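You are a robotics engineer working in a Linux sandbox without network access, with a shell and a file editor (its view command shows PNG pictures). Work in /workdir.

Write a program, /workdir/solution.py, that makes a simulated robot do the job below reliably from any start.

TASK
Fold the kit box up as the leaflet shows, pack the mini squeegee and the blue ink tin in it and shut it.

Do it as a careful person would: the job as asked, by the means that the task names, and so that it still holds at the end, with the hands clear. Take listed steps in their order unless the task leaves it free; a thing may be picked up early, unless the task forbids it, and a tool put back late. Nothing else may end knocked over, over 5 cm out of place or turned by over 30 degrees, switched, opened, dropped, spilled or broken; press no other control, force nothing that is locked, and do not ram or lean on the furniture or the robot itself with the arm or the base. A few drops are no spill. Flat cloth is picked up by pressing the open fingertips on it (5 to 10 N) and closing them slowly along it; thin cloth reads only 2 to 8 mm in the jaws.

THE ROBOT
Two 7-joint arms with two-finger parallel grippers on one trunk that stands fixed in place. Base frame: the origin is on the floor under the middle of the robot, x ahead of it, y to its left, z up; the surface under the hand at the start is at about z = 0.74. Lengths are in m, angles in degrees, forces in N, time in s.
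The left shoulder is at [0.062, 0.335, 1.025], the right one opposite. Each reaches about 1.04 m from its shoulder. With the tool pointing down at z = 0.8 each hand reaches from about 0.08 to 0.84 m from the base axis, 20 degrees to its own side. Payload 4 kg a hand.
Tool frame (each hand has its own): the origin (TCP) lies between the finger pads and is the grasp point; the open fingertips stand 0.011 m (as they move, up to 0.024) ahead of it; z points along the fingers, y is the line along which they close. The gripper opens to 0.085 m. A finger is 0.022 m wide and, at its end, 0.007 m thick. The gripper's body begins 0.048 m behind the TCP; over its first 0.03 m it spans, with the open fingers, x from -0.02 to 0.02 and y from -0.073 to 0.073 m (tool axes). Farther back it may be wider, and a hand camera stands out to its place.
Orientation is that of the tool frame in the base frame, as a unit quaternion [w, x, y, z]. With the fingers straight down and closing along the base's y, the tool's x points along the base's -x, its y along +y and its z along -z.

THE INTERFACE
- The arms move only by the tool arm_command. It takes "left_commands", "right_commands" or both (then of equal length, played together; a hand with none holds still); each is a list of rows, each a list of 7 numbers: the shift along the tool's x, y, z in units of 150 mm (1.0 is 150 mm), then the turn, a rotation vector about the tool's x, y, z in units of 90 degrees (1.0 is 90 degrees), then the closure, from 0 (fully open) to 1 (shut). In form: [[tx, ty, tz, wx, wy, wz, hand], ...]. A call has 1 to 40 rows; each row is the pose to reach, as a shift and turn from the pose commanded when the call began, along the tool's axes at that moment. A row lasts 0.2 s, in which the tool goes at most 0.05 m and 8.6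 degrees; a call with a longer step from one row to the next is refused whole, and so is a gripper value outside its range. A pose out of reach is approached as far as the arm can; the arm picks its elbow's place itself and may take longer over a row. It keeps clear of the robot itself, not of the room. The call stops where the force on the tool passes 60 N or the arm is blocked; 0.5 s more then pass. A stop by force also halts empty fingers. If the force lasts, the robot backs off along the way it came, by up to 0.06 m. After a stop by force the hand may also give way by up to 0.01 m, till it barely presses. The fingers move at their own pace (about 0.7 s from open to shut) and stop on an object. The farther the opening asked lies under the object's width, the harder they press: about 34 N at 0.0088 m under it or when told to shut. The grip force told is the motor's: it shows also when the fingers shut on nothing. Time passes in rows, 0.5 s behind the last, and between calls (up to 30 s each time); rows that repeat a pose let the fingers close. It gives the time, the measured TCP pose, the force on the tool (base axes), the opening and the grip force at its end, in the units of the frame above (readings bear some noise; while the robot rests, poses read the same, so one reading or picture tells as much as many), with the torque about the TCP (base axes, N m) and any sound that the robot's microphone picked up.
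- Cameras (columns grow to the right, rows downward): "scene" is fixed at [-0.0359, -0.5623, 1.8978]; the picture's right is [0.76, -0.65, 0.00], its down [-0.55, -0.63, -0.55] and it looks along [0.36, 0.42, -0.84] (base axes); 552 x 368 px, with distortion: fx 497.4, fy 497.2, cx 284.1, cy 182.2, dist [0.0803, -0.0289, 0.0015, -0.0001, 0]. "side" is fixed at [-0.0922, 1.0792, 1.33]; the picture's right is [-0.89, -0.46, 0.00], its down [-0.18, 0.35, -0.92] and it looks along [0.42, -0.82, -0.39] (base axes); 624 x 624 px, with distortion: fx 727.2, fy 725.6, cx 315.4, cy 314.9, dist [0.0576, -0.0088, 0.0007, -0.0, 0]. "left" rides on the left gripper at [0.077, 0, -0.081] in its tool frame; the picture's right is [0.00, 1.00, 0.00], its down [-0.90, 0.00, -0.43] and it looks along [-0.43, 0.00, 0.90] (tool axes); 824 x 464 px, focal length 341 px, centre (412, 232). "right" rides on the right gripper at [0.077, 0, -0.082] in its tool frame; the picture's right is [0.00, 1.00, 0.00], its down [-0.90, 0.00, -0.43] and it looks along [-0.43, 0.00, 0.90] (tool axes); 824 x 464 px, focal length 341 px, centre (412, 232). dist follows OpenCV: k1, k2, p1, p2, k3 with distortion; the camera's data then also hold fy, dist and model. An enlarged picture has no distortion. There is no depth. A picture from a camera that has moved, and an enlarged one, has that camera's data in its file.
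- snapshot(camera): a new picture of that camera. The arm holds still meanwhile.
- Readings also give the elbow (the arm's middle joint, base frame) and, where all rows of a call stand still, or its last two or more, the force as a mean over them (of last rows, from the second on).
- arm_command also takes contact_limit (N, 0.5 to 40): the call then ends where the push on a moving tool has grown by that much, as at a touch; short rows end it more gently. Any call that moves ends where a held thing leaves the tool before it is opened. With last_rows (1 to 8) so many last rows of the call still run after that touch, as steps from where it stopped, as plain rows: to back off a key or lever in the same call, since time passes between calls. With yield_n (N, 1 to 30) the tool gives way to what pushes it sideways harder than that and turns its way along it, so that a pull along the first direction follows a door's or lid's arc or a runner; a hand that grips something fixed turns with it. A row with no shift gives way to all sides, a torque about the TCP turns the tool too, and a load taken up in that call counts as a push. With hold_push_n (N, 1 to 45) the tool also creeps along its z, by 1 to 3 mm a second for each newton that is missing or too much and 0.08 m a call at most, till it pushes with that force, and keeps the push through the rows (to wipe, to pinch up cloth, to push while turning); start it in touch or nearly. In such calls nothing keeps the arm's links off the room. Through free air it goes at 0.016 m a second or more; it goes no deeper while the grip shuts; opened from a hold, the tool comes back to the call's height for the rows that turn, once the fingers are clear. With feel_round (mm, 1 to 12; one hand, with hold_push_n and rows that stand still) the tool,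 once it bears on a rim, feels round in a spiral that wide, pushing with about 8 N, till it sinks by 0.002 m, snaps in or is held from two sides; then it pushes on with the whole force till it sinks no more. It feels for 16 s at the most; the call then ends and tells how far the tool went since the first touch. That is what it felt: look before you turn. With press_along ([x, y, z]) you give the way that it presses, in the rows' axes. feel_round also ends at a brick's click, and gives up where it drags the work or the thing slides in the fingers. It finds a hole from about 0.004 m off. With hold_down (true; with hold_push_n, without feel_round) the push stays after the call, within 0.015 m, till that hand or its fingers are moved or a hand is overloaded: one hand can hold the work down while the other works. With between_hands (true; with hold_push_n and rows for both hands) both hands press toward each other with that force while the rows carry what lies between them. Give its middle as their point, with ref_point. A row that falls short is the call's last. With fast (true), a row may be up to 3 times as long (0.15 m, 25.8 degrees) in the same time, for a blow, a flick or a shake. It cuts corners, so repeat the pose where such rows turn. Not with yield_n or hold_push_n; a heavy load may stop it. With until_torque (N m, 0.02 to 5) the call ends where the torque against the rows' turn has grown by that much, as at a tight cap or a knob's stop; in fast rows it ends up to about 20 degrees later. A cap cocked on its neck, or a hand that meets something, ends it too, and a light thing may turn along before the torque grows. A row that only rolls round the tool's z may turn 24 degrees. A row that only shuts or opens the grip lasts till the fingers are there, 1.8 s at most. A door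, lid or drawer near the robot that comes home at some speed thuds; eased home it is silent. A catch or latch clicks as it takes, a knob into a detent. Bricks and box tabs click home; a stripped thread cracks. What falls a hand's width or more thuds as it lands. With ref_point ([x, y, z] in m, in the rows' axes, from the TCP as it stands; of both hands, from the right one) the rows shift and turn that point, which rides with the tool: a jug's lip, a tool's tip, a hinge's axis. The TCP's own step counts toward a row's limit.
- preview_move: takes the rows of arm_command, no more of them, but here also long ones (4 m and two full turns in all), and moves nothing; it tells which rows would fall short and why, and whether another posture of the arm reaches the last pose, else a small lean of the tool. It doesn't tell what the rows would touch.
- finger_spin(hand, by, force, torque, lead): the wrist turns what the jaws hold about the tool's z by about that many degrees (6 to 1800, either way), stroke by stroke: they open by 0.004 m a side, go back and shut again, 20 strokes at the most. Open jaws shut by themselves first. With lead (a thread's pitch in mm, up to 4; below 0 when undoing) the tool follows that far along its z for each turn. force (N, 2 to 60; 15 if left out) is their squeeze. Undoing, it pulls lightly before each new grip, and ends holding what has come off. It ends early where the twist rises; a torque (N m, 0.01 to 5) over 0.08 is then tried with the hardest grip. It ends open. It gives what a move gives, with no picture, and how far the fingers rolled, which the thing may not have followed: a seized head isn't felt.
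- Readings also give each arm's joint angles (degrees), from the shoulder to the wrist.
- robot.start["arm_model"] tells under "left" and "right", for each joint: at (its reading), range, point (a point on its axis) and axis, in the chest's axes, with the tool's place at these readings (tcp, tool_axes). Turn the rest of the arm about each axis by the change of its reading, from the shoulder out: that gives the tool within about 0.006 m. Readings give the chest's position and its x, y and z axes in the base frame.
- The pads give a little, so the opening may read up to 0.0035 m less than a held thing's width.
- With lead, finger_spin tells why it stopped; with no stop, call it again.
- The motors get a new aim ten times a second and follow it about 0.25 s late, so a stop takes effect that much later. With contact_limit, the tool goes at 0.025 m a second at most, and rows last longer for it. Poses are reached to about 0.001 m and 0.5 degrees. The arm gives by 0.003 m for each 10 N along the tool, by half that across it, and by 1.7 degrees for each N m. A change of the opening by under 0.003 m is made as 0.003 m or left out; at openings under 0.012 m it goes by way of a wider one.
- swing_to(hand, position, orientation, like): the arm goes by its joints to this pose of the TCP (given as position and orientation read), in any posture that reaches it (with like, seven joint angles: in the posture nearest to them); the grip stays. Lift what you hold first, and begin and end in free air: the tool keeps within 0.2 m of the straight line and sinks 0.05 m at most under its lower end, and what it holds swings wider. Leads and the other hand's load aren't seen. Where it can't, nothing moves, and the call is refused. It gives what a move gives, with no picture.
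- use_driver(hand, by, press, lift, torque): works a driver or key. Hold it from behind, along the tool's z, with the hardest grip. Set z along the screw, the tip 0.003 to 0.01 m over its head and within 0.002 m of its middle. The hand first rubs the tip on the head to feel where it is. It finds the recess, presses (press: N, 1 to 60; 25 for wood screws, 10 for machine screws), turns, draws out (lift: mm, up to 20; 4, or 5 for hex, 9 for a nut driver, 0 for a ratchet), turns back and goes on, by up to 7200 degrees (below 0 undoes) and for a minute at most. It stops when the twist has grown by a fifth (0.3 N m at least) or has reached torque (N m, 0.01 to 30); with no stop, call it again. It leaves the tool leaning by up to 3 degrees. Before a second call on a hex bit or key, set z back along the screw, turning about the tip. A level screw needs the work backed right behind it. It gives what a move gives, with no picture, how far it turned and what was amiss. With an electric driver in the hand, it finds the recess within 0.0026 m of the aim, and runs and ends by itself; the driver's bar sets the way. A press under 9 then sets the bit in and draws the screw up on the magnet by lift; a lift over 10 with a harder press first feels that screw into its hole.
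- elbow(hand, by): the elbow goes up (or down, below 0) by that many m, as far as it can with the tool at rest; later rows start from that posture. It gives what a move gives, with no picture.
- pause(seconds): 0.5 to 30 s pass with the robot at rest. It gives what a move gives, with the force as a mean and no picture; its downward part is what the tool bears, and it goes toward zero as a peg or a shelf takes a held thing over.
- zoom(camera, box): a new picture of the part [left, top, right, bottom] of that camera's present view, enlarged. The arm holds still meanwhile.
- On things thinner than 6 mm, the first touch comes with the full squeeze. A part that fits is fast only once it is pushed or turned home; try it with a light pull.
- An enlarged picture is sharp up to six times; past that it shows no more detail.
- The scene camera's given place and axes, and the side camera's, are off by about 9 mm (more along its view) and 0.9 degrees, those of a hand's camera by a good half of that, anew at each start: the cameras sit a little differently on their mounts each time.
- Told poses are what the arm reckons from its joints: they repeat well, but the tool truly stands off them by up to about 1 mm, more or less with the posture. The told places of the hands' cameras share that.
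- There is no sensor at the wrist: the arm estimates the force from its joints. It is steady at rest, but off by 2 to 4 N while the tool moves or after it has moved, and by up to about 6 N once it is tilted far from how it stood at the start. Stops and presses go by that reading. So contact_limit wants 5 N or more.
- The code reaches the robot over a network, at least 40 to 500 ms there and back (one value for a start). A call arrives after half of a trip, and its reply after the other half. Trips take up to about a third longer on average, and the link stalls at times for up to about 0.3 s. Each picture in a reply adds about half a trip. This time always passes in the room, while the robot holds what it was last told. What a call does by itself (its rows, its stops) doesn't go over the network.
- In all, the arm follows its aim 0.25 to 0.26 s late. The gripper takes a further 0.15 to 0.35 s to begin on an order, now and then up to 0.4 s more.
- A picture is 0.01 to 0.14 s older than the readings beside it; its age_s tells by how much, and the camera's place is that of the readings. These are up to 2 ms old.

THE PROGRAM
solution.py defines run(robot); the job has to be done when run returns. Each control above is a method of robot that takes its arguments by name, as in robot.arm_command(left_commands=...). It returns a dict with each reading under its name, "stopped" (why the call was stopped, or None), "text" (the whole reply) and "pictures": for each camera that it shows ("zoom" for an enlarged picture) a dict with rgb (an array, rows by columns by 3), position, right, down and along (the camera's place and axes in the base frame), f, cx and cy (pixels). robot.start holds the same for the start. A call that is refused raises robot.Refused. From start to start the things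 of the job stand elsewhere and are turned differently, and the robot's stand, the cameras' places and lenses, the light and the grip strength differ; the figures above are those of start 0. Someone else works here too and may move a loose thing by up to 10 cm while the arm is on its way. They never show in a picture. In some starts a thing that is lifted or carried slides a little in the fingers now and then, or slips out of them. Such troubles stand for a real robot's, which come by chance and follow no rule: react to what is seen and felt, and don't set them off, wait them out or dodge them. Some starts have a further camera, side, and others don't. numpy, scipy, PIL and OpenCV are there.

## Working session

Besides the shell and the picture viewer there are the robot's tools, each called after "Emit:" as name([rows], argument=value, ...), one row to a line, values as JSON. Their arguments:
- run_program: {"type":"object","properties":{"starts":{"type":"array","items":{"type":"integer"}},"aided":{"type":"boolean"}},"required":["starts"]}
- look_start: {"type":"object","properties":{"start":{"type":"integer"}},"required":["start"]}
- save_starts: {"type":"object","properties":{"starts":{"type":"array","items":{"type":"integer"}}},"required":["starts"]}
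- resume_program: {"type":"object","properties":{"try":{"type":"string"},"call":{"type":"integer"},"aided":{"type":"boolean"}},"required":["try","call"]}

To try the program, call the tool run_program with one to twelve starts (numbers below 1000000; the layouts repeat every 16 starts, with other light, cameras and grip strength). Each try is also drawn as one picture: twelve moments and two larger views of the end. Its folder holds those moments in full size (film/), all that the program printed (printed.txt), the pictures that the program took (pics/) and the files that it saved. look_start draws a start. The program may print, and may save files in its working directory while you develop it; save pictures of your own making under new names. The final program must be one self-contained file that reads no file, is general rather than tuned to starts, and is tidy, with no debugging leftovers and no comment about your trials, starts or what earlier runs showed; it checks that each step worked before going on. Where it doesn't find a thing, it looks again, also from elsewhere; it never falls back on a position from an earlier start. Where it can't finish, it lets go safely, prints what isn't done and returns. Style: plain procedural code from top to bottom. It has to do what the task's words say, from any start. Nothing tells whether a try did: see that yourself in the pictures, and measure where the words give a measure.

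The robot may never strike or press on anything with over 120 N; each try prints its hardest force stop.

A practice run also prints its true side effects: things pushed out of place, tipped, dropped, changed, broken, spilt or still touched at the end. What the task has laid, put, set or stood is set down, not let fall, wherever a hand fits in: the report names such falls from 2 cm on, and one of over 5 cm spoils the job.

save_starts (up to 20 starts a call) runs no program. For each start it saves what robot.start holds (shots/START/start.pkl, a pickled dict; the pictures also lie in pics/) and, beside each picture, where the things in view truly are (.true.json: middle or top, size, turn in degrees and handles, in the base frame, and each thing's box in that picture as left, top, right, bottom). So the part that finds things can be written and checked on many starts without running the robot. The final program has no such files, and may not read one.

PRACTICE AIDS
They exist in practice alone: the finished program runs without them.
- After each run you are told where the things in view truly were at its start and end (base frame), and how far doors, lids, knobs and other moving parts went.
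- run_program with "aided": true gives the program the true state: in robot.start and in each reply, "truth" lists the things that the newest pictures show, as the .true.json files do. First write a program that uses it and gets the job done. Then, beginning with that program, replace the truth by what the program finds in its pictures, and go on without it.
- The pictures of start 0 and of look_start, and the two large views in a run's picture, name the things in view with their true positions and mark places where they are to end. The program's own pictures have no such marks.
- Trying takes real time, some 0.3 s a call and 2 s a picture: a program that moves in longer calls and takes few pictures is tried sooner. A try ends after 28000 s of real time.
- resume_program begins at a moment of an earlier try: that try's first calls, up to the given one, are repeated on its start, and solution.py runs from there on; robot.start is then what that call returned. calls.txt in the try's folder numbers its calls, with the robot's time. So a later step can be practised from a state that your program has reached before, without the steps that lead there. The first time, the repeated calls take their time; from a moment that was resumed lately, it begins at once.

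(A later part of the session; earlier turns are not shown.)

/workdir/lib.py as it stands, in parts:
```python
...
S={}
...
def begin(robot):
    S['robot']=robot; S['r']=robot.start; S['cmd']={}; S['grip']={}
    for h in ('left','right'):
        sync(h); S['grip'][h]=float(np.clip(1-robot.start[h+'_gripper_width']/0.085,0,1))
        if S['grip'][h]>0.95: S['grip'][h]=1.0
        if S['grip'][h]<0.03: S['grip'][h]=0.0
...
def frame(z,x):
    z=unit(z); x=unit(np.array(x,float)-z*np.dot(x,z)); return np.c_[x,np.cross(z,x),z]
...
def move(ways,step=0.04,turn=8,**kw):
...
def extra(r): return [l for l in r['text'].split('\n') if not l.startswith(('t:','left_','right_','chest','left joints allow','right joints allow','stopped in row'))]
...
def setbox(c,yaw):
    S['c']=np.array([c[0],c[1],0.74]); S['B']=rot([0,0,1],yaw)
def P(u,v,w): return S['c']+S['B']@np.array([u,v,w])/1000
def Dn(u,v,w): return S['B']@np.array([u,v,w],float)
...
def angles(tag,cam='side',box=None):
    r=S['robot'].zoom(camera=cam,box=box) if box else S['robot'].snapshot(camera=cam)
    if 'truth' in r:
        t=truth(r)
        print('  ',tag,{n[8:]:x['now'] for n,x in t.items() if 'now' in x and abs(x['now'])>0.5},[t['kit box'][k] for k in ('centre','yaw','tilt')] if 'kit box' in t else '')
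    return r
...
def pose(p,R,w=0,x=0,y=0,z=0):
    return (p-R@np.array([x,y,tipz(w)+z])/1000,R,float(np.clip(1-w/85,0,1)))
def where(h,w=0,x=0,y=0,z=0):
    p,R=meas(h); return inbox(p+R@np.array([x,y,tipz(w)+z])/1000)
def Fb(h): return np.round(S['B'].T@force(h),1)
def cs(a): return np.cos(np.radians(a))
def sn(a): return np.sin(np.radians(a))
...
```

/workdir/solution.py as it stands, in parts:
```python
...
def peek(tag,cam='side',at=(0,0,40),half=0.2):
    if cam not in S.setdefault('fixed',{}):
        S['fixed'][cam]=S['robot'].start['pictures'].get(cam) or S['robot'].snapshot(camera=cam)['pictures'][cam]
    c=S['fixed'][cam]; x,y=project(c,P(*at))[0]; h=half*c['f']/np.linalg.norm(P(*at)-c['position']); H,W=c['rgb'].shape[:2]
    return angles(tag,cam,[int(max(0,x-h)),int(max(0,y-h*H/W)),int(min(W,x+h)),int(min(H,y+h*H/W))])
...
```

Emit:
run_program(starts=[12], aided=true)

```text
start 12: the program ran to its end; ended at 99 s after 38 calls; force stops 0; side effects: kit is still touched; picture: runs/010_start12/film.png
truly, at the start (base frame, m): kit box middle [0.476, 0.139, 0.741], turned -8.0 degrees; mini squeegee middle [0.454, -0.241, 0.748], turned -89.0 degrees; kit box inside top [0.477, 0.141, 0.743], turned -8.0 degrees; blue ink tin middle [0.452, -0.135, 0.748], turned -110.0 degrees; kit box back wall middle [0.49, 0.239, 0.741], turned to -0.0 degrees (shut 90.0, open 0.0); kit box lid middle [0.503, 0.334, 0.741], turned to 0.0 degrees (shut 90.0, open 0.0); kit box left back ear middle [0.375, 0.251, 0.741], turned to 0.0 degrees (shut 90.0, open 0.0); kit box right back ear middle [0.604, 0.221, 0.741], turned to 0.0 degrees (shut 90.0, open 0.0); kit box left lid wing middle [0.4, 0.351, 0.741], turned to 0.0 degrees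 (shut 90.0, open 0.0); kit box right lid wing middle [0.606, 0.323, 0.741], turned to 0.0 degrees (shut 90.0, open 0.0); kit box left side middle [0.362, 0.155, 0.741], turned to -0.0 degrees (shut 90.0, open 0.0); kit box right side middle [0.591, 0.124, 0.741], turned to -0.0 degrees (shut 90.0, open 0.0); kit box lid flap middle [0.515, 0.424, 0.741], turned to -0.0 degrees (shut 90.0, open 0.0); kit box front wall middle [0.463, 0.039, 0.741], turned to -0.0 degrees (shut 90.0, open 0.0); kit box inner wall middle [0.454, -0.024, 0.741], turned to -0.0 degrees (shut 90.0, open 0.0); kit box left front ear middle [0.349, 0.058, 0.741], turned to -0.0 degrees (shut 90.0, open 0.0)
truly, at the end (base frame, m): kit box middle [0.48, 0.139, 0.741], turned -7.0 degrees; mini squeegee middle [0.454, -0.241, 0.748], turned -89.0 degrees; kit box inside top [0.481, 0.141, 0.743], turned -7.0 degrees; blue ink tin middle [0.452, -0.135, 0.748], turned -110.0 degrees; kit box left side middle [0.387, 0.151, 0.77], turned to 73.9 degrees (shut 90.0, open 0.0); kit box back wall middle [0.493, 0.239, 0.742], turned to 0.3 degrees (shut 90.0, open 0.0); kit box left front ear middle [0.374, 0.055, 0.769], turned to -0.5 degrees (shut 90.0, open 0.0); kit box right back ear middle [0.608, 0.221, 0.742], turned to 0.2 degrees (shut 90.0, open 0.0); kit box right side middle [0.595, 0.124, 0.742], turned to 0.2 degrees (shut 90.0, open 0.0); kit box left back ear middle [0.399, 0.248, 0.769], turned to -0.5 degrees (shut 90.0, open 0.0); kit box front wall middle [0.467, 0.039, 0.742], turned to 0.1 degrees (shut 90.0, open 0.0); kit box lid middle [0.506, 0.334, 0.742], turned to -0.3 degrees (shut 90.0, open 0.0); kit box wall top middle [0.463, 0.007, 0.742], turned to -0.0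 degrees (shut 90.0, open 0.0); kit box right lid wing middle [0.609, 0.323, 0.742], turned to -0.0 degrees (shut 90.0, open 0.0); kit box right front ear middle [0.582, 0.027, 0.742], turned to -0.0 degrees (shut 90.0, open 0.0); kit box inner wall middle [0.459, -0.025, 0.742], turned to -0.0 degrees (shut 90.0, open 0.0)
truly, parts that move: kit box back wall turns from 90 (shut) to 0 (open) degrees: -0 at the start, -0 to 0.3 on the way, 0.3 at the end; kit box lid turns from 90 (shut) to 0 (open) degrees: 0 at the start, -0.3 to 0 on the way, -0.3 at the end; kit box left back ear turns from 90 (shut) to 0 (open) degrees: 0 at the start, -7.6 to 0.1 on the way, -0.5 at the end; kit box right back ear turns from 90 (shut) to 0 (open) degrees: 0 at the start, 0 to 0.2 on the way, 0.2 at the end; kit box left lid wing turns from 90 (shut) to 0 (open) degrees: 0 at the start, 0 to 0 on the way, -0 at the end; kit box right lid wing turns from 90 (shut) to 0 (open) degrees: 0 at the start, 0 to 0 on the way, -0 at the end; kit box left side turns from 90 (shut) to 0 (open) degrees: -0 at the start, -0 to 138.8 on the way, 73.9 at the end; kit box right side turns from 90 (shut) to 0 (open) degrees: -0 at the start, -0 to 0.2 on the way, 0.2 at the end
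hold left [36.408 49.095  8.394] [-2.7  0.9 30.9] []
[-121.083  -30.989   45.48 ] [-7.2 -0.4  3.3] []
   lifted {'left side': 50.9} [[0.477, 0.139, 0.741], -8.0, 0]
   released {'left side': 21.9} [[0.477, 0.139, 0.741], -8.0, 0]
70 [-101.995  -29.048   34.071] [-3.4 -0.2  2.5] []
   held {'left side': 69.0} [[0.48, 0.139, 0.741], -7.0, 0]
   released {'left side': 33.5} [[0.48, 0.139, 0.741], -7.0, 0]
90 [-87.585 -30.131  33.964] [-1.8  0.  -1.7] []
   held {'left side': 83.2} [[0.48, 0.139, 0.741], -7.0, 0]
   released {'left side': 41.0} [[0.48, 0.139, 0.741], -7.0, 0]
   later {'left side': 40.9} [[0.48, 0.139, 0.741], -7.0, 0]
105 [-77.591 -30.376  41.419] [-3.5 -0.3 -2.6] []
   held {'left side': 97.8} [[0.48, 0.139, 0.741], -7.0, 0]
   released {'left side': 48.9} [[0.48, 0.139, 0.741], -7.0, 0]
120 [-67.573 -29.988  39.191] [-2.9  0.5 -0.1] []
   held {'left side': 112.1} [[0.48, 0.139, 0.741], -7.0, 0]
   released {'left side': 56.7} [[0.48, 0.139, 0.741], -7.0, 0]
135 [-56.18  -29.802  33.252] [-1.   1.5  2.3] []
   held {'left side': 129.4} [[0.48, 0.139, 0.741], -7.0, 0]
   released {'left side': 66.3} [[0.48, 0.139, 0.741], -7.0, 0]
150 [-51.581 -29.616  28.751] [-1.9 -0.8  9. ] []
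   held {'left side': 138.8, 'left front ear': -7.6, 'left back ear': -7.6} [[0.48, 0.139, 0.741], -7.0, 0]
   released {'left side': 74.0} [[0.48, 0.139, 0.741], -7.0, 0]
   later {'left side': 73.9} [[0.48, 0.139, 0.741], -7.0, 0]
```

```bash
cd /workdir; cat > e1.py <<'E'
def run(robot):
    begin(robot)
    setbox((0.4802,0.1391),-7.3)
    E=144.8;w=85;tilt=5
    R=frame(Dn(sn(tilt),0,-cs(tilt)),Dn(0,-1,0))
    sy=np.sign(R[:,1]@Dn(1,0,0)); y=-sy*w/2
    f=lambda u,z: pose(P(u,-10,z),R,w,0,y)
    for a,t in ((140,0),(140,0),(140,25),(150,0),(160,0),(170,0),(180,0)):
        way=[f(-125,30),f(-88,44)]+[f(-86.4-44*cs(b)-1.5*sn(b),1.5+44*sn(b)-1.5*cs(b)) for b in range(100,a+1,10)]
        move({'right':way},step=0.01)
        if t: robot.pause(seconds=t)
        print(a,t,where('right',w,0,y),Fb('right'),extra(S['r']))
        angles('held','left')
        move({'right':way[::-1]},step=0.015)
        angles('released','left')
E
cat lib.py e1.py > solution.py; tail -3 runs/010_start12/calls.txt
```

```text
36 77.5 s snapshot
37 98.4 s pause
38 98.7 s snapshot
```

Emit:
resume_program(try="runs/010_start12", call=37, aided=true)

```text
start 12: the program ran to its end; ended at 175 s after 29 calls; force stops 0; side effects: kit is still touched; picture: runs/011_start12/film.png
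truly, at the start (base frame, m): kit box middle [0.476, 0.139, 0.741], turned -8.0 degrees; mini squeegee middle [0.454, -0.241, 0.748], turned -89.0 degrees; kit box inside top [0.477, 0.141, 0.743], turned -8.0 degrees; blue ink tin middle [0.452, -0.135, 0.748], turned -110.0 degrees; kit box back wall middle [0.49, 0.239, 0.741], turned to -0.0 degrees (shut 90.0, open 0.0); kit box lid middle [0.503, 0.334, 0.741], turned to 0.0 degrees (shut 90.0, open 0.0); kit box left back ear middle [0.375, 0.251, 0.741], turned to 0.0 degrees (shut 90.0, open 0.0); kit box right back ear middle [0.604, 0.221, 0.741], turned to 0.0 degrees (shut 90.0, open 0.0); kit box left lid wing middle [0.4, 0.351, 0.741], turned to 0.0 degrees (shut 90.0, open 0.0); kit box right lid wing middle [0.606, 0.323, 0.741], turned to 0.0 degrees (shut 90.0, open 0.0); kit box left side middle [0.362, 0.155, 0.741], turned to -0.0 degrees (shut 90.0, open 0.0); kit box right side middle [0.591, 0.124, 0.741], turned to -0.0 degrees (shut 90.0, open 0.0); kit box lid flap middle [0.515, 0.424, 0.741], turned to -0.0 degrees (shut 90.0, open 0.0); kit box front wall middle [0.463, 0.039, 0.741], turned to -0.0 degrees (shut 90.0, open 0.0); kit box inner wall middle [0.454, -0.024, 0.741], turned to -0.0 degrees (shut 90.0, open 0.0); kit box left front ear middle [0.349, 0.058, 0.741], turned to -0.0 degrees (shut 90.0, open 0.0)
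truly, at the end (base frame, m): kit box middle [0.481, 0.139, 0.741], turned -8.0 degrees; mini squeegee middle [0.454, -0.241, 0.748], turned -89.0 degrees; kit box inside top [0.481, 0.141, 0.743], turned -8.0 degrees; blue ink tin middle [0.452, -0.135, 0.748], turned -110.0 degrees; kit box left side middle [0.397, 0.15, 0.771], turned to 92.9 degrees (shut 90.0, open 0.0); kit box back wall middle [0.494, 0.239, 0.742], turned to 0.3 degrees (shut 90.0, open 0.0); kit box left front ear middle [0.366, 0.063, 0.771], turned to -40.1 degrees (shut 90.0, open 0.0); kit box right back ear middle [0.608, 0.22, 0.742], turned to 0.3 degrees (shut 90.0, open 0.0); kit box right side middle [0.596, 0.124, 0.742], turned to 0.2 degrees (shut 90.0, open 0.0); kit box left back ear middle [0.39, 0.243, 0.771], turned to -40.1 degrees (shut 90.0, open 0.0); kit box front wall middle [0.468, 0.039, 0.742], turned to 0.1 degrees (shut 90.0, open 0.0); kit box lid middle [0.507, 0.334, 0.742], turned to -0.3 degrees (shut 90.0, open 0.0); kit box wall top middle [0.463, 0.007, 0.742], turned to -0.0 degrees (shut 90.0, open 0.0); kit box right lid wing middle [0.61, 0.323, 0.742], turned to -0.0 degrees (shut 90.0, open 0.0); kit box inner wall middle [0.459, -0.025, 0.742], turned to -0.0 degrees (shut 90.0, open 0.0); kit box right front ear middle [0.582, 0.027, 0.742], turned to -0.0 degrees (shut 90.0, open 0.0)
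truly, parts that move: kit box back wall turns from 90 (shut) to 0 (open) degrees: -0 at the start, -0 to 0.3 on the way, 0.3 at the end; kit box lid turns from 90 (shut) to 0 (open) degrees: 0 at the start, -0.3 to 0 on the way, -0.3 at the end; kit box left back ear turns from 90 (shut) to 0 (open) degrees: 0 at the start, -77.3 to 0.1 on the way, -40.1 at the end; kit box right back ear turns from 90 (shut) to 0 (open) degrees: 0 at the start, 0 to 0.3 on the way, 0.3 at the end; kit box left lid wing turns from 90 (shut) to 0 (open) degrees: 0 at the start, 0 to 0 on the way, -0 at the end; kit box right lid wing turns from 90 (shut) to 0 (open) degrees: 0 at the start, 0 to 0 on the way, -0 at the end; kit box left side turns from 90 (shut) to 0 (open) degrees: -0 at the start, -0 to 161 on the way, 92.9 at the end; kit box right side turns from 90 (shut) to 0 (open) degrees: -0 at the start, -0 to 0.2 on the way, 0.2 at the end
140 0 [-54.969  -9.808  32.653] [-3.3 -0.4  3.4] []
   held {'left side': 135.9, 'left front ear': -2.5, 'left back ear': -2.5} [[0.48, 0.139, 0.741], -7.0, 0]
   released {'left side': 76.2, 'left front ear': -1.2, 'left back ear': -1.2} [[0.48, 0.139, 0.741], -7.0, 0]
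140 0 [-55.315 -10.555  31.77 ] [-3.6  0.2  4.6] []
   held {'left side': 136.3, 'left front ear': -3.1, 'left back ear': -3.1} [[0.48, 0.139, 0.741], -7.0, 0]
   released {'left side': 77.6, 'left front ear': -1.1, 'left back ear': -1.1} [[0.48, 0.139, 0.741], -7.0, 0]
140 25 [-55.638 -10.513  31.37 ] [-3.8 -2.1  3.8] []
   held {'left side': 136.8, 'left front ear': -4.2, 'left back ear': -4.2} [[0.481, 0.139, 0.741], -8.0, 0]
   released {'left side': 80.3, 'left front ear': -1.0, 'left back ear': -1.0} [[0.481, 0.139, 0.741], -8.0, 0]
150 0 [-53.146 -10.507  29.322] [-4.9 -2.1  9.2] []
   held {'left side': 141.4, 'left front ear': -12.6, 'left back ear': -12.5} [[0.481, 0.139, 0.741], -8.0, 0]
   released {'left side': 82.0, 'left front ear': -1.8, 'left back ear': -1.8} [[0.481, 0.139, 0.741], -8.0, 0]
!! right None 0.0088 []
160 0 [-51.075 -10.383  25.984] [-7.6 -2.8 16. ] []
   held {'left side': 146.2, 'left front ear': -24.4, 'left back ear': -24.4} [[0.481, 0.139, 0.741], -8.0, 0]
!! right None 0.0107 []
   released {'left side': 85.1, 'left front ear': -16.0, 'left back ear': -15.9} [[0.481, 0.139, 0.741], -8.0, 0]
!! right None 0.0123 []
170 0 [-48.259  -9.669  23.053] [-8.2 -5.6 19.1] []
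   held {'left side': 152.5, 'left front ear': -46.6, 'left back ear': -46.5} [[0.481, 0.139, 0.741], -8.0, 0]
!! right None 0.0141 []
   released {'left side': 89.4, 'left front ear': -35.6, 'left back ear': -35.6} [[0.481, 0.139, 0.741], -8.0, 0]
!! right None 0.0115 []
180 0 [-47.605  -9.338  14.29 ] [-9.4 -6.1 18.7] []
   held {'left side': 161.0, 'left front ear': -77.4, 'left back ear': -77.3} [[0.481, 0.139, 0.741], -8.0, 0]
!! right None 0.0124 []
   released {'left side': 92.9, 'left front ear': -40.1, 'left back ear': -40.1} [[0.481, 0.139, 0.741], -8.0, 0]
```

```bash
cd /workdir; cat > e1.py <<'E'
def run(robot):
    begin(robot)
    setbox((0.4802,0.1391),-7.3)
    E=144.8;w=85;tilt=5
    R=frame(Dn(sn(tilt),0,-cs(tilt)),Dn(0,-1,0))
    sy=np.sign(R[:,1]@Dn(1,0,0)); y=-sy*w/2
    f=lambda u,z: pose(P(u,-10,z),R,w,0,y)
    for a,t,n in ((130,0,1),(130,30,1),(130,30,1),(130,0,1),(130,0,1),(130,0,4),(130,0,4),(130,0,8)):
        way=[f(-110,36),f(-88,44)]+[f(-86.4-44*cs(b)-1.5*sn(b),1.5+44*sn(b)-1.5*cs(b)) for b in range(100,a+1,10)]
        move({'right':(way+way[::-1])*(n-1)+way},step=0.03)
        if t: robot.pause(seconds=t)
        print(a,t,n,where('right',w,0,y),Fb('right'),S['r']['t'])
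        angles('held','left')
        move({'right':way[::-1]+[f(-130,30)]},step=0.03)
        angles('released','left')
E
cat lib.py e1.py > solution.py; sed -n 20,33p runs/010_start12/calls.txt
```

```text
20 51.5 s snapshot
21 54.4 s arm_command
22 54.7 s snapshot
23 56.8 s arm_command
24 57.1 s snapshot
25 60.5 s arm_command
26 60.7 s snapshot
27 63.2 s arm_command
28 63.5 s snapshot
29 67.3 s arm_command
30 67.6 s snapshot
31 69.9 s arm_command
32 70.2 s snapshot
33 74.4 s arm_command
```

Emit:
resume_program(try="runs/010_start12", call=27, aided=true)

```text
start 12: the program ran to its end; ended at 200 s after 38 calls; force stops 0; side effects: kit is still touched; picture: runs/012_start12/film.png
truly, at the start (base frame, m): kit box middle [0.476, 0.139, 0.741], turned -8.0 degrees; mini squeegee middle [0.454, -0.241, 0.748], turned -89.0 degrees; kit box inside top [0.477, 0.141, 0.743], turned -8.0 degrees; blue ink tin middle [0.452, -0.135, 0.748], turned -110.0 degrees; kit box back wall middle [0.49, 0.239, 0.741], turned to -0.0 degrees (shut 90.0, open 0.0); kit box lid middle [0.503, 0.334, 0.741], turned to 0.0 degrees (shut 90.0, open 0.0); kit box left back ear middle [0.375, 0.251, 0.741], turned to 0.0 degrees (shut 90.0, open 0.0); kit box right back ear middle [0.604, 0.221, 0.741], turned to 0.0 degrees (shut 90.0, open 0.0); kit box left lid wing middle [0.4, 0.351, 0.741], turned to 0.0 degrees (shut 90.0, open 0.0); kit box right lid wing middle [0.606, 0.323, 0.741], turned to 0.0 degrees (shut 90.0, open 0.0); kit box left side middle [0.362, 0.155, 0.741], turned to -0.0 degrees (shut 90.0, open 0.0); kit box right side middle [0.591, 0.124, 0.741], turned to -0.0 degrees (shut 90.0, open 0.0); kit box lid flap middle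 [0.515, 0.424, 0.741], turned to -0.0 degrees (shut 90.0, open 0.0); kit box front wall middle [0.463, 0.039, 0.741], turned to -0.0 degrees (shut 90.0, open 0.0); kit box inner wall middle [0.454, -0.024, 0.741], turned to -0.0 degrees (shut 90.0, open 0.0); kit box left front ear middle [0.349, 0.058, 0.741], turned to -0.0 degrees (shut 90.0, open 0.0)
truly, at the end (base frame, m): kit box middle [0.481, 0.139, 0.741], turned -7.0 degrees; mini squeegee middle [0.454, -0.241, 0.748], turned -89.0 degrees; kit box inside top [0.481, 0.14, 0.743], turned -7.0 degrees; blue ink tin middle [0.452, -0.135, 0.748], turned -110.0 degrees; kit box left side middle [0.388, 0.151, 0.77], turned to 76.0 degrees (shut 90.0, open 0.0); kit box back wall middle [0.494, 0.238, 0.742], turned to 0.3 degrees (shut 90.0, open 0.0); kit box left front ear middle [0.376, 0.054, 0.77], turned to -0.0 degrees (shut 90.0, open 0.0); kit box right back ear middle [0.608, 0.22, 0.742], turned to 0.3 degrees (shut 90.0, open 0.0); kit box right side middle [0.596, 0.123, 0.742], turned to 0.2 degrees (shut 90.0, open 0.0); kit box left back ear middle [0.401, 0.248, 0.77], turned to 0.0 degrees (shut 90.0, open 0.0); kit box front wall middle [0.468, 0.039, 0.742], turned to 0.2 degrees (shut 90.0, open 0.0); kit box lid middle [0.507, 0.333, 0.742], turned to -0.3 degrees (shut 90.0, open 0.0); kit box right lid wing middle [0.61, 0.323, 0.742], turned to -0.0 degrees (shut 90.0, open 0.0); kit box wall top middle [0.464, 0.006, 0.742], turned to -0.0 degrees (shut 90.0, open 0.0); kit box right front ear middle [0.583, 0.027, 0.742], turned to -0.0 degrees (shut 90.0, open 0.0); kit box inner wall middle [0.459, -0.025, 0.742], turned to -0.0 degrees (shut 90.0, open 0.0)
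truly, parts that move: kit box back wall turns from 90 (shut) to 0 (open) degrees: -0 at the start, -0 to 0.3 on the way, 0.3 at the end; kit box lid turns from 90 (shut) to 0 (open) degrees: 0 at the start, -0.3 to 0 on the way, -0.3 at the end; kit box left back ear turns from 90 (shut) to 0 (open) degrees: 0 at the start, 0 to 0.1 on the way, 0 at the end; kit box right back ear turns from 90 (shut) to 0 (open) degrees: 0 at the start, 0 to 0.3 on the way, 0.3 at the end; kit box left lid wing turns from 90 (shut) to 0 (open) degrees: 0 at the start, 0 to 0 on the way, -0 at the end; kit box right lid wing turns from 90 (shut) to 0 (open) degrees: 0 at the start, 0 to 0 on the way, -0 at the end; kit box left side turns from 90 (shut) to 0 (open) degrees: -0 at the start, -0 to 128.5 on the way, 76 at the end; kit box right side turns from 90 (shut) to 0 (open) degrees: -0 at the start, -0 to 0.2 on the way, 0.2 at the end
130 0 1 [-59.226  -9.732  36.86 ] [-2.2  0.8  1.5] 65.4
   held {'left side': 128.1} [[0.48, 0.139, 0.741], -7.0, 0]
   released {'left side': 66.7} [[0.48, 0.139, 0.741], -7.0, 0]
130 30 1 [-59.602  -9.799  36.598] [-1.8  1.5  1.1] 70.6
   held {'left side': 127.9} [[0.481, 0.139, 0.741], -7.0, 0]
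   released {'left side': 75.9} [[0.481, 0.139, 0.741], -7.0, 0]
130 30 1 [-59.152  -9.521  36.86 ] [-1.5  1.1  1.1] 106.4
   held {'left side': 127.6} [[0.481, 0.139, 0.741], -7.0, 0]
   released {'left side': 75.9} [[0.481, 0.139, 0.741], -7.0, 0]
130 0 1 [-59.239  -9.633  36.76 ] [-1.   1.1 -0.2] 142.2
   held {'left side': 127.4} [[0.481, 0.139, 0.741], -7.0, 0]
   released {'left side': 75.9} [[0.481, 0.139, 0.741], -7.0, 0]
130 0 1 [-58.631  -9.656  36.56 ] [-0.1  0.4  2.2] 147.2
   held {'left side': 128.4} [[0.481, 0.139, 0.741], -7.0, 0]
   released {'left side': 76.0} [[0.481, 0.139, 0.741], -7.0, 0]
130 0 4 [-58.814  -9.814  36.853] [-1.8 -0.   2.1] 160.2
   held {'left side': 127.9} [[0.481, 0.139, 0.741], -7.0, 0]
   released {'left side': 76.0} [[0.481, 0.139, 0.741], -7.0, 0]
130 0 4 [-59.554  -9.389  37.198] [-1.5  2.4  1.7] 173.2
   held {'left side': 127.0} [[0.481, 0.139, 0.741], -7.0, 0]
   released {'left side': 76.0} [[0.481, 0.139, 0.741], -7.0, 0]
130 0 8 [-59.04   -9.608  37.16 ] [0.5 2.5 1.5] 196.5
   held {'left side': 127.6} [[0.481, 0.139, 0.741], -7.0, 0]
   released {'left side': 76.0} [[0.481, 0.139, 0.741], -7.0, 0]
```

```bash
cd /workdir; cat > lib.py <<'E'
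import numpy as np, cv2, pickle
from scipy.spatial.transform import Rotation as Rot
S={}
np.set_printoptions(suppress=True,precision=1,linewidth=200)
LOG=open('log.txt','w')
def unit(v):
    v=np.array(v,float); return v/np.linalg.norm(v)
def cs(a): return np.cos(np.radians(a))
def sn(a): return np.sin(np.radians(a))
def R_of(q): return Rot.from_quat([q[1],q[2],q[3],q[0]]).as_matrix()
def rot(axis,deg): return Rot.from_rotvec(unit(axis)*np.radians(deg)).as_matrix()
def begin(robot):
    S['robot']=robot; S['r']=robot.start; S['cmd']={}; S['grip']={}
    for h in ('left','right'):
        sync(h); g=float(np.clip(1-robot.start[h+'_gripper_width']/0.085,0,1))
        S['grip'][h]=1.0 if g>0.95 else 0.0 if g<0.03 else g
def meas(h): return np.array(S['r'][h+'_position'])*1000,R_of(S['r'][h+'_orientation'])
def sync(h): S['cmd'][h]=meas(h)
def frame(z,x):
    z=unit(z); x=unit(np.array(x,float)-z*np.dot(x,z)); return np.c_[x,np.cross(z,x),z]
def dense(start,way,step,turn):
    out=[];p0,R0=start
    for p,R,g in way:
        w=Rot.from_matrix(R0.T@R).as_rotvec()
        n=max(1,int(np.ceil(max(np.linalg.norm(p-p0)/step,np.degrees(np.linalg.norm(w))/turn))))
        out+=[(p0+(p-p0)*k/n,R0@Rot.from_rotvec(w*k/n).as_matrix(),g) for k in range(1,n+1)]
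        p0,R0=p,R
    return out
def rows_of(h,path):
    p0,R0=S['cmd'][h]
    return [[float(x) for x in (*(R0.T@(p-p0)/150),*(Rot.from_matrix(R0.T@R).as_rotvec()/(np.pi/2)),g)] for p,R,g in path]
def move(ways,step=40,turn=8,soft=False,**kw):
    paths={h:dense(S['cmd'][h],w,step,turn) for h,w in ways.items()}
    n=max(len(p) for p in paths.values())
    for h in paths: paths[h]+=[paths[h][-1]]*(n-len(paths[h]))
    for i in range(0,n,40):
        S['r']=r=S['robot'].arm_command(**{h+'_commands':rows_of(h,p[i:i+40]) for h,p in paths.items()},**kw)
        ex=extra(r)
        if ex: print('   >>',r['t'],ex)
        for h,p in paths.items():
            q=p[i:i+40][-1]; S['cmd'][h]=q[:2]; S['grip'][h]=q[2]
            err=np.linalg.norm(meas(h)[0]-q[0])
            print(r['t'],h,inbox(meas(h)[0]) if 'B' in S else '',round(err,1),Fb(h) if 'B' in S else '',r[h+'_gripper_width'],np.array(r[h+'_joint angles']),r['stopped'],file=LOG,flush=True)
            if r['stopped'] or any('reach' in e or 'short' in e for e in ex) or 'hold_push_n' in kw: sync(h)
            elif err>5 and not soft: print('   !! off',r['t'],h,round(err,1),Fb(h))
        if r['stopped']: return r['stopped']
def extra(r): return [l[:200] for l in r['text'].split('\n') if not l.startswith(('t:','left_','right_','chest','left joints allow','right joints allow','stopped in row'))]
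def setbox(c,yaw):
    S['c']=np.array([c[0],c[1],740.]); S['B']=rot([0,0,1],yaw)
    S['F'],S['K']=('right','left') if cs(yaw)>0 else ('left','right')
def P(u,v,w): return S['c']+S['B']@np.array([u,v,w])
def Dn(u,v,w): return S['B']@np.array([u,v,w],float)
def inbox(p): return S['B'].T@(p-S['c'])
def tipz(w): return 23.5-56.8+np.sqrt(57**2-(w/2-5)**2)
def aim(az,lu=0,lv=0):
    z=-unit([np.tan(np.radians(lu)),np.tan(np.radians(lv)),1])
    return S['B']@frame(z,[cs(az),sn(az),0])
def pose(p,R,w=0,y=0,x=0):
    return (P(*p)-R@np.array([x,y,tipz(w)]),R,float(np.clip(1-w/85,0,1)))
def where(h,w=0,y=0,x=0):
    p,R=meas(h); return inbox(p+R@np.array([x,y,tipz(w)]))
def Fb(h): return S['B'].T@np.array(S['r'][h+'_contact_force'])
DOWN=np.diag([1.,-1,-1])
def split(h,R):
    ax=np.cross([0,0,-1.],R[:,2]); n=np.linalg.norm(ax)
    sw=ax/n*np.arctan2(n,-R[2,2]) if n>1e-9 else np.zeros(3)
    x=Rot.from_rotvec(-sw).apply(R[:,0]); a=np.degrees(np.arctan2(x[1],x[0]))
    lo=135 if h=='left' else -135
    return sw,(a-lo)%360+lo
def travel_way(h,goal,top=130):
    p0,R0=S['cmd'][h]; p1,R1,g=goal
    z=740+top+24
    a=np.r_[p0[:2],max(z,p0[2])]; b=np.r_[p1[:2],max(z,p1[2])]
    (s0,a0),(s1,a1)=split(h,R0),split(h,R1)
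    n=int(np.ceil(max(np.linalg.norm(b-a)/40,(abs(a1-a0)+np.degrees(np.linalg.norm(s1-s0)))/8,3)))
    way=[(a,R0,S['grip'][h])]
    for k in np.arange(1,n+1)/n:
        way.append((a+(b-a)*k,Rot.from_rotvec(s0+(s1-s0)*k).as_matrix()@rot([0,0,1],a0+(a1-a0)*k)@DOWN,g))
    return way+[goal]
def travel(goals,top=130): return move({h:travel_way(h,g,top) for h,g in goals.items()})
def hold(h,u,v,R,w,F=28,z=3,top=130):
    travel({h:pose((u,v,z+18),R,w)},top)
    move({h:[pose((u,v,z-6),R,w)]},step=3,contact_limit=6)
    p,R=S['cmd'][h]
    move({h:[(p,R,S['grip'][h])]*5},hold_push_n=F,hold_down=True,press_along=[float(x) for x in R.T@np.array([0,0,-1.])])
    print('hold',h,where(h,w),Fb(h))
def wait(t): S['r']=S['robot'].pause(seconds=t)
def park(h,top=130):
    s=-1 if h==S['F'] else 1
    return pose((0,s*230+(40 if s>0 else 0),220),aim(-s*90,0,s*20),85)
PIV={'':(0,0),' left side':(-86.4,0),' right side':(86.4,0),' front wall':(0,-71.6),' back wall':(0,71.6)}
def look(tag,*cams,quiet=False):
    t={}
    for cam in cams:
        r=S['robot'].snapshot(camera=cam); x=r['truth']
        t.update({y['name']:y for y in (x['things'] if isinstance(x,dict) else x)})
    A=[];Q=[]
    piv=dict(PIV)
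    if abs(t.get('kit box back wall',{}).get('now',9))<2:
        piv[' lid']=(0,129.6)
        if abs(t.get('kit box lid',{}).get('now',9))<2: piv[' lid flap']=(0,262.6); piv[' left lid wing']=(-82,196.3); piv[' right lid wing']=(82,196.3)
    for n,q in piv.items():
        if 'kit box'+n in t: A.append(np.array(t['kit box'+n]['pivot' if n else 'centre'][:2])*1000); Q.append(q)
    if len(A)>=3:
        A=np.array(A);Q=np.array(Q,float);a=A-A.mean(0);q=Q-Q.mean(0)
        yaw=np.degrees(np.arctan2((q[:,0]*a[:,1]-q[:,1]*a[:,0]).sum(),(q*a).sum()))
        setbox(A.mean(0)-rot([0,0,1],yaw)[:2,:2]@Q.mean(0),yaw)
    S['truth']=t
    if not quiet: print('  ',tag,'t=%.0f'%r['t'],' '.join('%s=%.0f'%(''.join(w[0] for w in n[8:].split()) if n[8:] not in('lid',) else 'lid',x['now']) for n,x in sorted(t.items()) if 'now' in x and abs(x['now'])>1.5),S['c'][:2],round(np.degrees(np.arctan2(S['B'][1,0],S['B'][0,0])),1),'tilt',t.get('kit box',{}).get('tilt'))
E
cat > steps.py <<'E'
def raise_flap(h,hinge,out,length,R,w,final,dwell,r=44):
    hinge=np.array(hinge,float); out=np.array(out,float)
    y=np.sign(R[:,1]@Dn(*out,0))*w/2
    f=lambda d,z: pose((*(hinge+out*d),z),R,w,y)
    d_of=lambda: (where(h,w,y)[:2]-hinge)@out
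    travel({h:f(length+5,14)})
    move({h:[f(length+5,-6)]},step=2,contact_limit=6)
    z=where(h,w,y)[2]-0.3
    move({h:[f(length+3,z),f(length-6.5,z)]},step=4,soft=True)
    print('   touch z %.1f edge %.1f'%(z,d_of()-length),Fb(h))
    way=[f((length-6.5)*cs(a),z+(length-6.5*a/90)*sn(a)) for a in range(5,71,5)]
    way+=[f(r*cs(b)+1.5*sn(b),1.5+r*sn(b)-1.5*cs(b)) for b in np.linspace(90,final,int((final-90)/8)+2)]
    move({h:way},step=7,soft=True)
    print('   end',where(h,w,y),Fb(h))
    wait(dwell); look('held',S['K'] if h==S['F'] else S['F'])
    move({h:[f(r*cs(b)+1.5*sn(b),4+(r+4)*sn(b)-1.5*cs(b)) for b in np.linspace(final,80,6)]+[f(35,55),f(35,90)]},step=15)
def sides():
    F,K=S['F'],S['K']
    for s in (-1,1):
        hold(K,-s*15,48,aim(-90,0,40),42)
        look('',K,'scene')
        raise_flap(F,(s*86.4,-20),(s,0),58.3,aim(-90,s*4,-10),60,135,12)
        look('side',K,'scene')
        travel({F:pose((0,-150,130),aim(-90,0,-10),60)})
def ear(h,s,t,final=150,z=20,r=46):
    R=aim(t*90,0,t*10)
    def f(a,z,gap=0):
        n=np.array([s*cs(a),t*sn(a)]); e=np.array([-s*sn(a),t*cs(a)])
        half=max(abs(n[0])*13.5+abs(n[1])*7.5,abs(n[0])*6.5+abs(n[1])*11)
        return pose((*(np.array([s*94,t*68.3])+e*r+n*(half+1.5+gap)),z),R,0)
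    travel({h:f(0,z,18)},100)
    move({h:[f(a,z) for a in np.linspace(0,final,16)]},step=10)
    wait(10); look('held',S['K'] if h==S['F'] else S['F'])
    move({h:[f(a,z) for a in np.linspace(final,70,8)]+[f(70,100)]},step=15)
def front_ears():
    F,K=S['F'],S['K']
    for s in (1,-1):
        ear(F,s,-1); look('ear',K,'scene')
E
cat > e1.py <<'E'
def run(robot):
    begin(robot)
    look('start','left','scene')
    travel({S['F']:pose((0,-170,200),aim(-90,0,-10),60)})
    sides()
    front_ears()
E
cat lib.py steps.py e1.py > solution.py
```

```text
(no output)
```

Emit:
run_program(starts=[12], aided=true)

```text
start 12: the program crashed; ended at 1 s after 2 calls; force stops 0; side effects: none; picture: runs/013_start12/film.png
truly, at the start (base frame, m): kit box middle [0.476, 0.139, 0.741], turned -8.0 degrees; mini squeegee middle [0.454, -0.241, 0.748], turned -89.0 degrees; kit box inside top [0.477, 0.141, 0.743], turned -8.0 degrees; blue ink tin middle [0.452, -0.135, 0.748], turned -110.0 degrees; kit box back wall middle [0.49, 0.239, 0.741], turned to -0.0 degrees (shut 90.0, open 0.0); kit box lid middle [0.503, 0.334, 0.741], turned to 0.0 degrees (shut 90.0, open 0.0); kit box left back ear middle [0.375, 0.251, 0.741], turned to 0.0 degrees (shut 90.0, open 0.0); kit box right back ear middle [0.604, 0.221, 0.741], turned to 0.0 degrees (shut 90.0, open 0.0); kit box left lid wing middle [0.4, 0.351, 0.741], turned to 0.0 degrees (shut 90.0, open 0.0); kit box right lid wing middle [0.606, 0.323, 0.741], turned to 0.0 degrees (shut 90.0, open 0.0); kit box left side middle [0.362, 0.155, 0.741], turned to -0.0 degrees (shut 90.0, open 0.0); kit box right side middle [0.591, 0.124, 0.741], turned to -0.0 degrees (shut 90.0, open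 0.0); kit box lid flap middle [0.515, 0.424, 0.741], turned to -0.0 degrees (shut 90.0, open 0.0); kit box front wall middle [0.463, 0.039, 0.741], turned to -0.0 degrees (shut 90.0, open 0.0); kit box inner wall middle [0.454, -0.024, 0.741], turned to -0.0 degrees (shut 90.0, open 0.0); kit box left front ear middle [0.349, 0.058, 0.741], turned to -0.0 degrees (shut 90.0, open 0.0)
truly, at the end (base frame, m): kit box middle [0.476, 0.139, 0.741], turned -8.0 degrees; mini squeegee middle [0.454, -0.241, 0.748], turned -89.0 degrees; kit box inside top [0.477, 0.141, 0.743], turned -8.0 degrees; blue ink tin middle [0.452, -0.135, 0.748], turned -110.0 degrees; kit box back wall middle [0.49, 0.239, 0.741], turned to -0.0 degrees (shut 90.0, open 0.0); kit box lid middle [0.503, 0.334, 0.741], turned to 0.0 degrees (shut 90.0, open 0.0); kit box left back ear middle [0.375, 0.251, 0.741], turned to 0.0 degrees (shut 90.0, open 0.0); kit box right back ear middle [0.604, 0.221, 0.741], turned to 0.0 degrees (shut 90.0, open 0.0); kit box left lid wing middle [0.4, 0.351, 0.741], turned to 0.0 degrees (shut 90.0, open 0.0); kit box right lid wing middle [0.606, 0.323, 0.741], turned to 0.0 degrees (shut 90.0, open 0.0); kit box left side middle [0.362, 0.155, 0.741], turned to -0.0 degrees (shut 90.0, open 0.0); kit box right side middle [0.591, 0.124, 0.741], turned to -0.0 degrees (shut 90.0, open 0.0); kit box lid flap middle [0.515, 0.424, 0.741], turned to -0.0 degrees (shut 90.0, open 0.0); kit box front wall middle [0.463, 0.039, 0.741], turned to -0.0 degrees (shut 90.0, open 0.0); kit box inner wall middle [0.454, -0.024, 0.741], turned to -0.0 degrees (shut 90.0, open 0.0); kit box left front ear middle [0.349, 0.058, 0.741], turned to -0.0 degrees (shut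 90.0, open 0.0)
truly, parts that move: kit box back wall turns from 90 (shut) to 0 (open) degrees: -0 at the start, -0 to -0 on the way, -0 at the end; kit box lid turns from 90 (shut) to 0 (open) degrees: 0 at the start, 0 to 0 on the way, 0 at the end; kit box left back ear turns from 90 (shut) to 0 (open) degrees: 0 at the start, 0 to 0 on the way, 0 at the end; kit box right back ear turns from 90 (shut) to 0 (open) degrees: 0 at the start, 0 to 0 on the way, 0 at the end; kit box left lid wing turns from 90 (shut) to 0 (open) degrees: 0 at the start, 0 to 0 on the way, 0 at the end; kit box right lid wing turns from 90 (shut) to 0 (open) degrees: 0 at the start, 0 to 0 on the way, 0 at the end; kit box left side turns from 90 (shut) to 0 (open) degrees: -0 at the start, -0 to -0 on the way, -0 at the end; kit box right side turns from 90 (shut) to 0 (open) degrees: -0 at the start, -0 to -0 on the way, -0 at the end
Traceback (most recent call last):
  File "solution.py", line 150, in run
    look('start','left','scene')
    ~~~~^^^^^^^^^^^^^^^^^^^^^^^^
  File "solution.py", line 109, in look
    if not quiet: print('  ',tag,'t=%.0f'%r['t'],' '.join('%s=%.0f'%(''.join(w[0] for w in n[8:].split()) if n[8:] not in('lid',) else 'lid',x['now']) for n,x in sorted(t.items()) if 'now' in x and abs(x['now'])>1.5),S['c'][:2],round(np.degrees(np.arctan2(S['B'][1,0],S['B'][0,0])),1),'tilt',t.get('kit box',{}).get('tilt'))
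                                          ~^^^^^
KeyError: 't'
```

```bash
cd /workdir; sed -i "s/'t=%.0f'%r\['t'\],' '.join/'t=%.0f'%S['r']['t'],' '.join/" lib.py
cat > fake.py <<'E'
"""Offline stand-in: kinematics only. usage: fake.py START [x y yaw]"""
import sys,pickle,json,runpy,os,numpy as np
from scipy.spatial.transform import Rotation as Rot
from scipy.spatial import cKDTree
def fk(m,q):
    R=np.eye(3);t=np.zeros(3);ax=[];pt=[]
    for i in range(7):
        a=R@np.array(m['axis'][i]);p=R@np.array(m['point'][i])+t;ax.append(a);pt.append(p)
        Ri=Rot.from_rotvec(a/np.linalg.norm(a)*np.radians(q[i]-m['at'][i])).as_matrix();R=Ri@R;t=Ri@(t-p)+p
    T=R@np.array(m['tcp'])+t;A=R@np.array(m['tool_axes']).T
    J=np.array([np.r_[np.cross(a,T-p),a*0.3] for a,p in zip(ax,pt)]).T
    return T+[0,0,1.025],A,J,np.array(pt)+[0,0,1.025]
def ik(m,q,p,R):
    lo,hi=np.array(m['range']).T
    for it in range(14):
        T,A,J,pt=fk(m,q);e=np.r_[p-T,0.3*Rot.from_matrix(R@A.T).as_rotvec()]
        if it>1 and np.abs(e).max()<2e-4: break
        Ji=J.T@np.linalg.inv(J@J.T+1e-4*np.eye(6))
        pull=-np.sign(q-(lo+hi)/2)*np.clip(25-np.minimum(q-lo,hi-q),0,25)*0.15
        q=np.clip(q+np.clip(np.degrees(Ji@e),-10,10)+(np.eye(7)-Ji@J)@pull*(it<4),lo,hi)
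    return q,np.linalg.norm(e),pt
def boxpts(x,y,z,d=9):
    g=[np.linspace(a,b,max(2,int(abs(b-a)/d)+1)) for a,b in (x,y,z)]
    return np.array(np.meshgrid(*g)).reshape(3,-1).T
def cyl(r,z0,z1): return np.array([(r*np.cos(a),r*np.sin(a),z) for a in np.arange(0,6.28,0.25) for z in np.arange(z0,z1,10)])
FIX=np.vstack([cyl(42,-170,-78),cyl(46,-300,-170),cyl(58,-360,-260),boxpts((-18,18),(-40,40),(-80,-50)),boxpts((68,104),(-15,15),(-125,-86)),boxpts((40,70),(-8,8),(-135,-115)),boxpts((-55,-37),(-15,15),(-128,-85)),boxpts((40,86),(-47,47),(-190,-158))])
def hand(w):
    tz=23.5-56.8+np.sqrt(57**2-(w/2-5)**2);o=[FIX]
    for s in (-1,1):
        o+=[boxpts((-11,11),(s*w/2,s*(w/2+6.5)),(tz-40,tz),5),boxpts((-7.5,7.5),(s*(w/2+6.5),s*(w/2+13.5)),(tz-44,tz-7),5),boxpts((-15,15),(s*w/2,s*(w/2+33)),(tz-56,tz-46))]
        for k in np.linspace(0,1,6): y=(w/2+33)*(1-k)+(66+w/10)*k; z=(tz-50)*(1-k)+(-70-w/3.2)*k; o.append(boxpts((-18,18),(s*10,s*y),(z,z)))
    return np.vstack(o)/1000
class Robot:
    class Refused(Exception): pass
    def __init__(s,n):
        s.n=n;s.start=pickle.load(open(f'/workdir/shots/{n}/start.pkl','rb'));s.m=s.start['arm_model'];s.t=0;s.calls=0
        s.q={h:np.array(s.m[h]['at']) for h in s.m};s.p={};s.w={h:85. for h in s.m};s.pt={}
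        for h in s.m:
            T,A,_,s.pt[h]=fk(s.m[h],s.q[h]);q=s.start[h+'_orientation'];s.p[h]=(np.array(s.start[h+'_position']),Rot.from_quat(np.roll(q,-1)).as_matrix())
        s.truth=[t for c in ('scene','left','right','side') for t in json.load(open(f'/workdir/shots/{n}/pics/000_{c}.true.json'))['things']]
    def reply(s,stopped=None,text=''):
        s.calls+=1;r=dict(t=round(s.t,1),stopped=stopped,text='t: 0'+text,pictures={},truth=s.truth)
        for h in s.m: r.update({h+'_position':list(s.p[h][0]),h+'_orientation':list(np.roll(Rot.from_matrix(s.p[h][1]).as_quat(),1)),h+'_contact_force':[0,0,0],h+'_gripper_width':s.w[h]/1000,h+'_gripper_force':0,h+'_joint angles':list(s.q[h])})
        return r
    def arm_command(s,left_commands=None,right_commands=None,**kw):
        cm={h:np.array(c) for h,c in (('left',left_commands),('right',right_commands)) if c is not None};p0=dict(s.p);stop=None;worst={};gap=9;low=9
        assert len({len(c) for c in cm.values()})==1
        for i in range(len(next(iter(cm.values())))):
            assert i<40
            for h,c in cm.items():
                p=p0[h][0]+p0[h][1]@c[i,:3]*0.15;R=p0[h][1]@Rot.from_rotvec(c[i,3:6]*np.pi/2).as_matrix()
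                assert np.linalg.norm(p-s.p[h][0])<=0.05 and np.degrees(Rot.from_matrix(s.p[h][1].T@R).magnitude())<=8.6 and 0<=c[i,6]<=1,'row'
                s.p[h]=(p,R);s.w[h]=85*(1-c[i,6]);s.q[h],e,s.pt[h]=ik(s.m[h],s.q[h],p,R)
                if e>0.002: worst[h]=max(worst.get(h,(0,)),(round(e*1000),list(np.round(s.q[h]).astype(int).tolist())))
            H={h:hand(s.w[h])@s.p[h][1].T+s.p[h][0] for h in s.m}
            gap=min(gap,cKDTree(H['left']).query(H['right'],distance_upper_bound=0.05)[0].min());s.t+=0.2
            z=min(H[h][:,2].min() for h in cm);low=min(low,z)
            if 'contact_limit' in kw and z<0.7405: stop='touch';break
        s.t+=0.5
        if worst or gap<0.02: print(f'   FAKE call {s.calls+1} t={s.t:.0f}',worst,'gap %.0f'%(gap*1000))
        return s.reply(stop)
    def snapshot(s,camera): s.calls+=1;return dict(pictures={camera:s.start['pictures'][camera]},truth=s.truth,text='')
    def zoom(s,camera,box): s.calls+=1;return dict(pictures={'zoom':s.start['pictures'][camera]},truth=s.truth,text='')
    def pause(s,seconds): s.t+=seconds;return s.reply()
if __name__=='__main__':
    os.chdir('/workdir/tmp');r=Robot(int(sys.argv[1]));runpy.run_path('/workdir/solution.py')['run'](r);print('FAKE done',r.calls,round(r.t))
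E
cat lib.py steps.py e1.py > solution.py; time python3 fake.py 12 2>&1 | grep -v "^   [ ]*\(held\|side\|ear\|t=\|touch\|end\)" | tail -30
```

```text
   start t=0  [476.4 139.2] -7.6 tilt 0
hold left [15. 48.  6.] [0. 0. 0.]
hold left [-15.  48.   6.] [0. 0. 0.]
FAKE done 47 115
real	0m1.505s
user	0m1.628s
sys	0m0.040s
```

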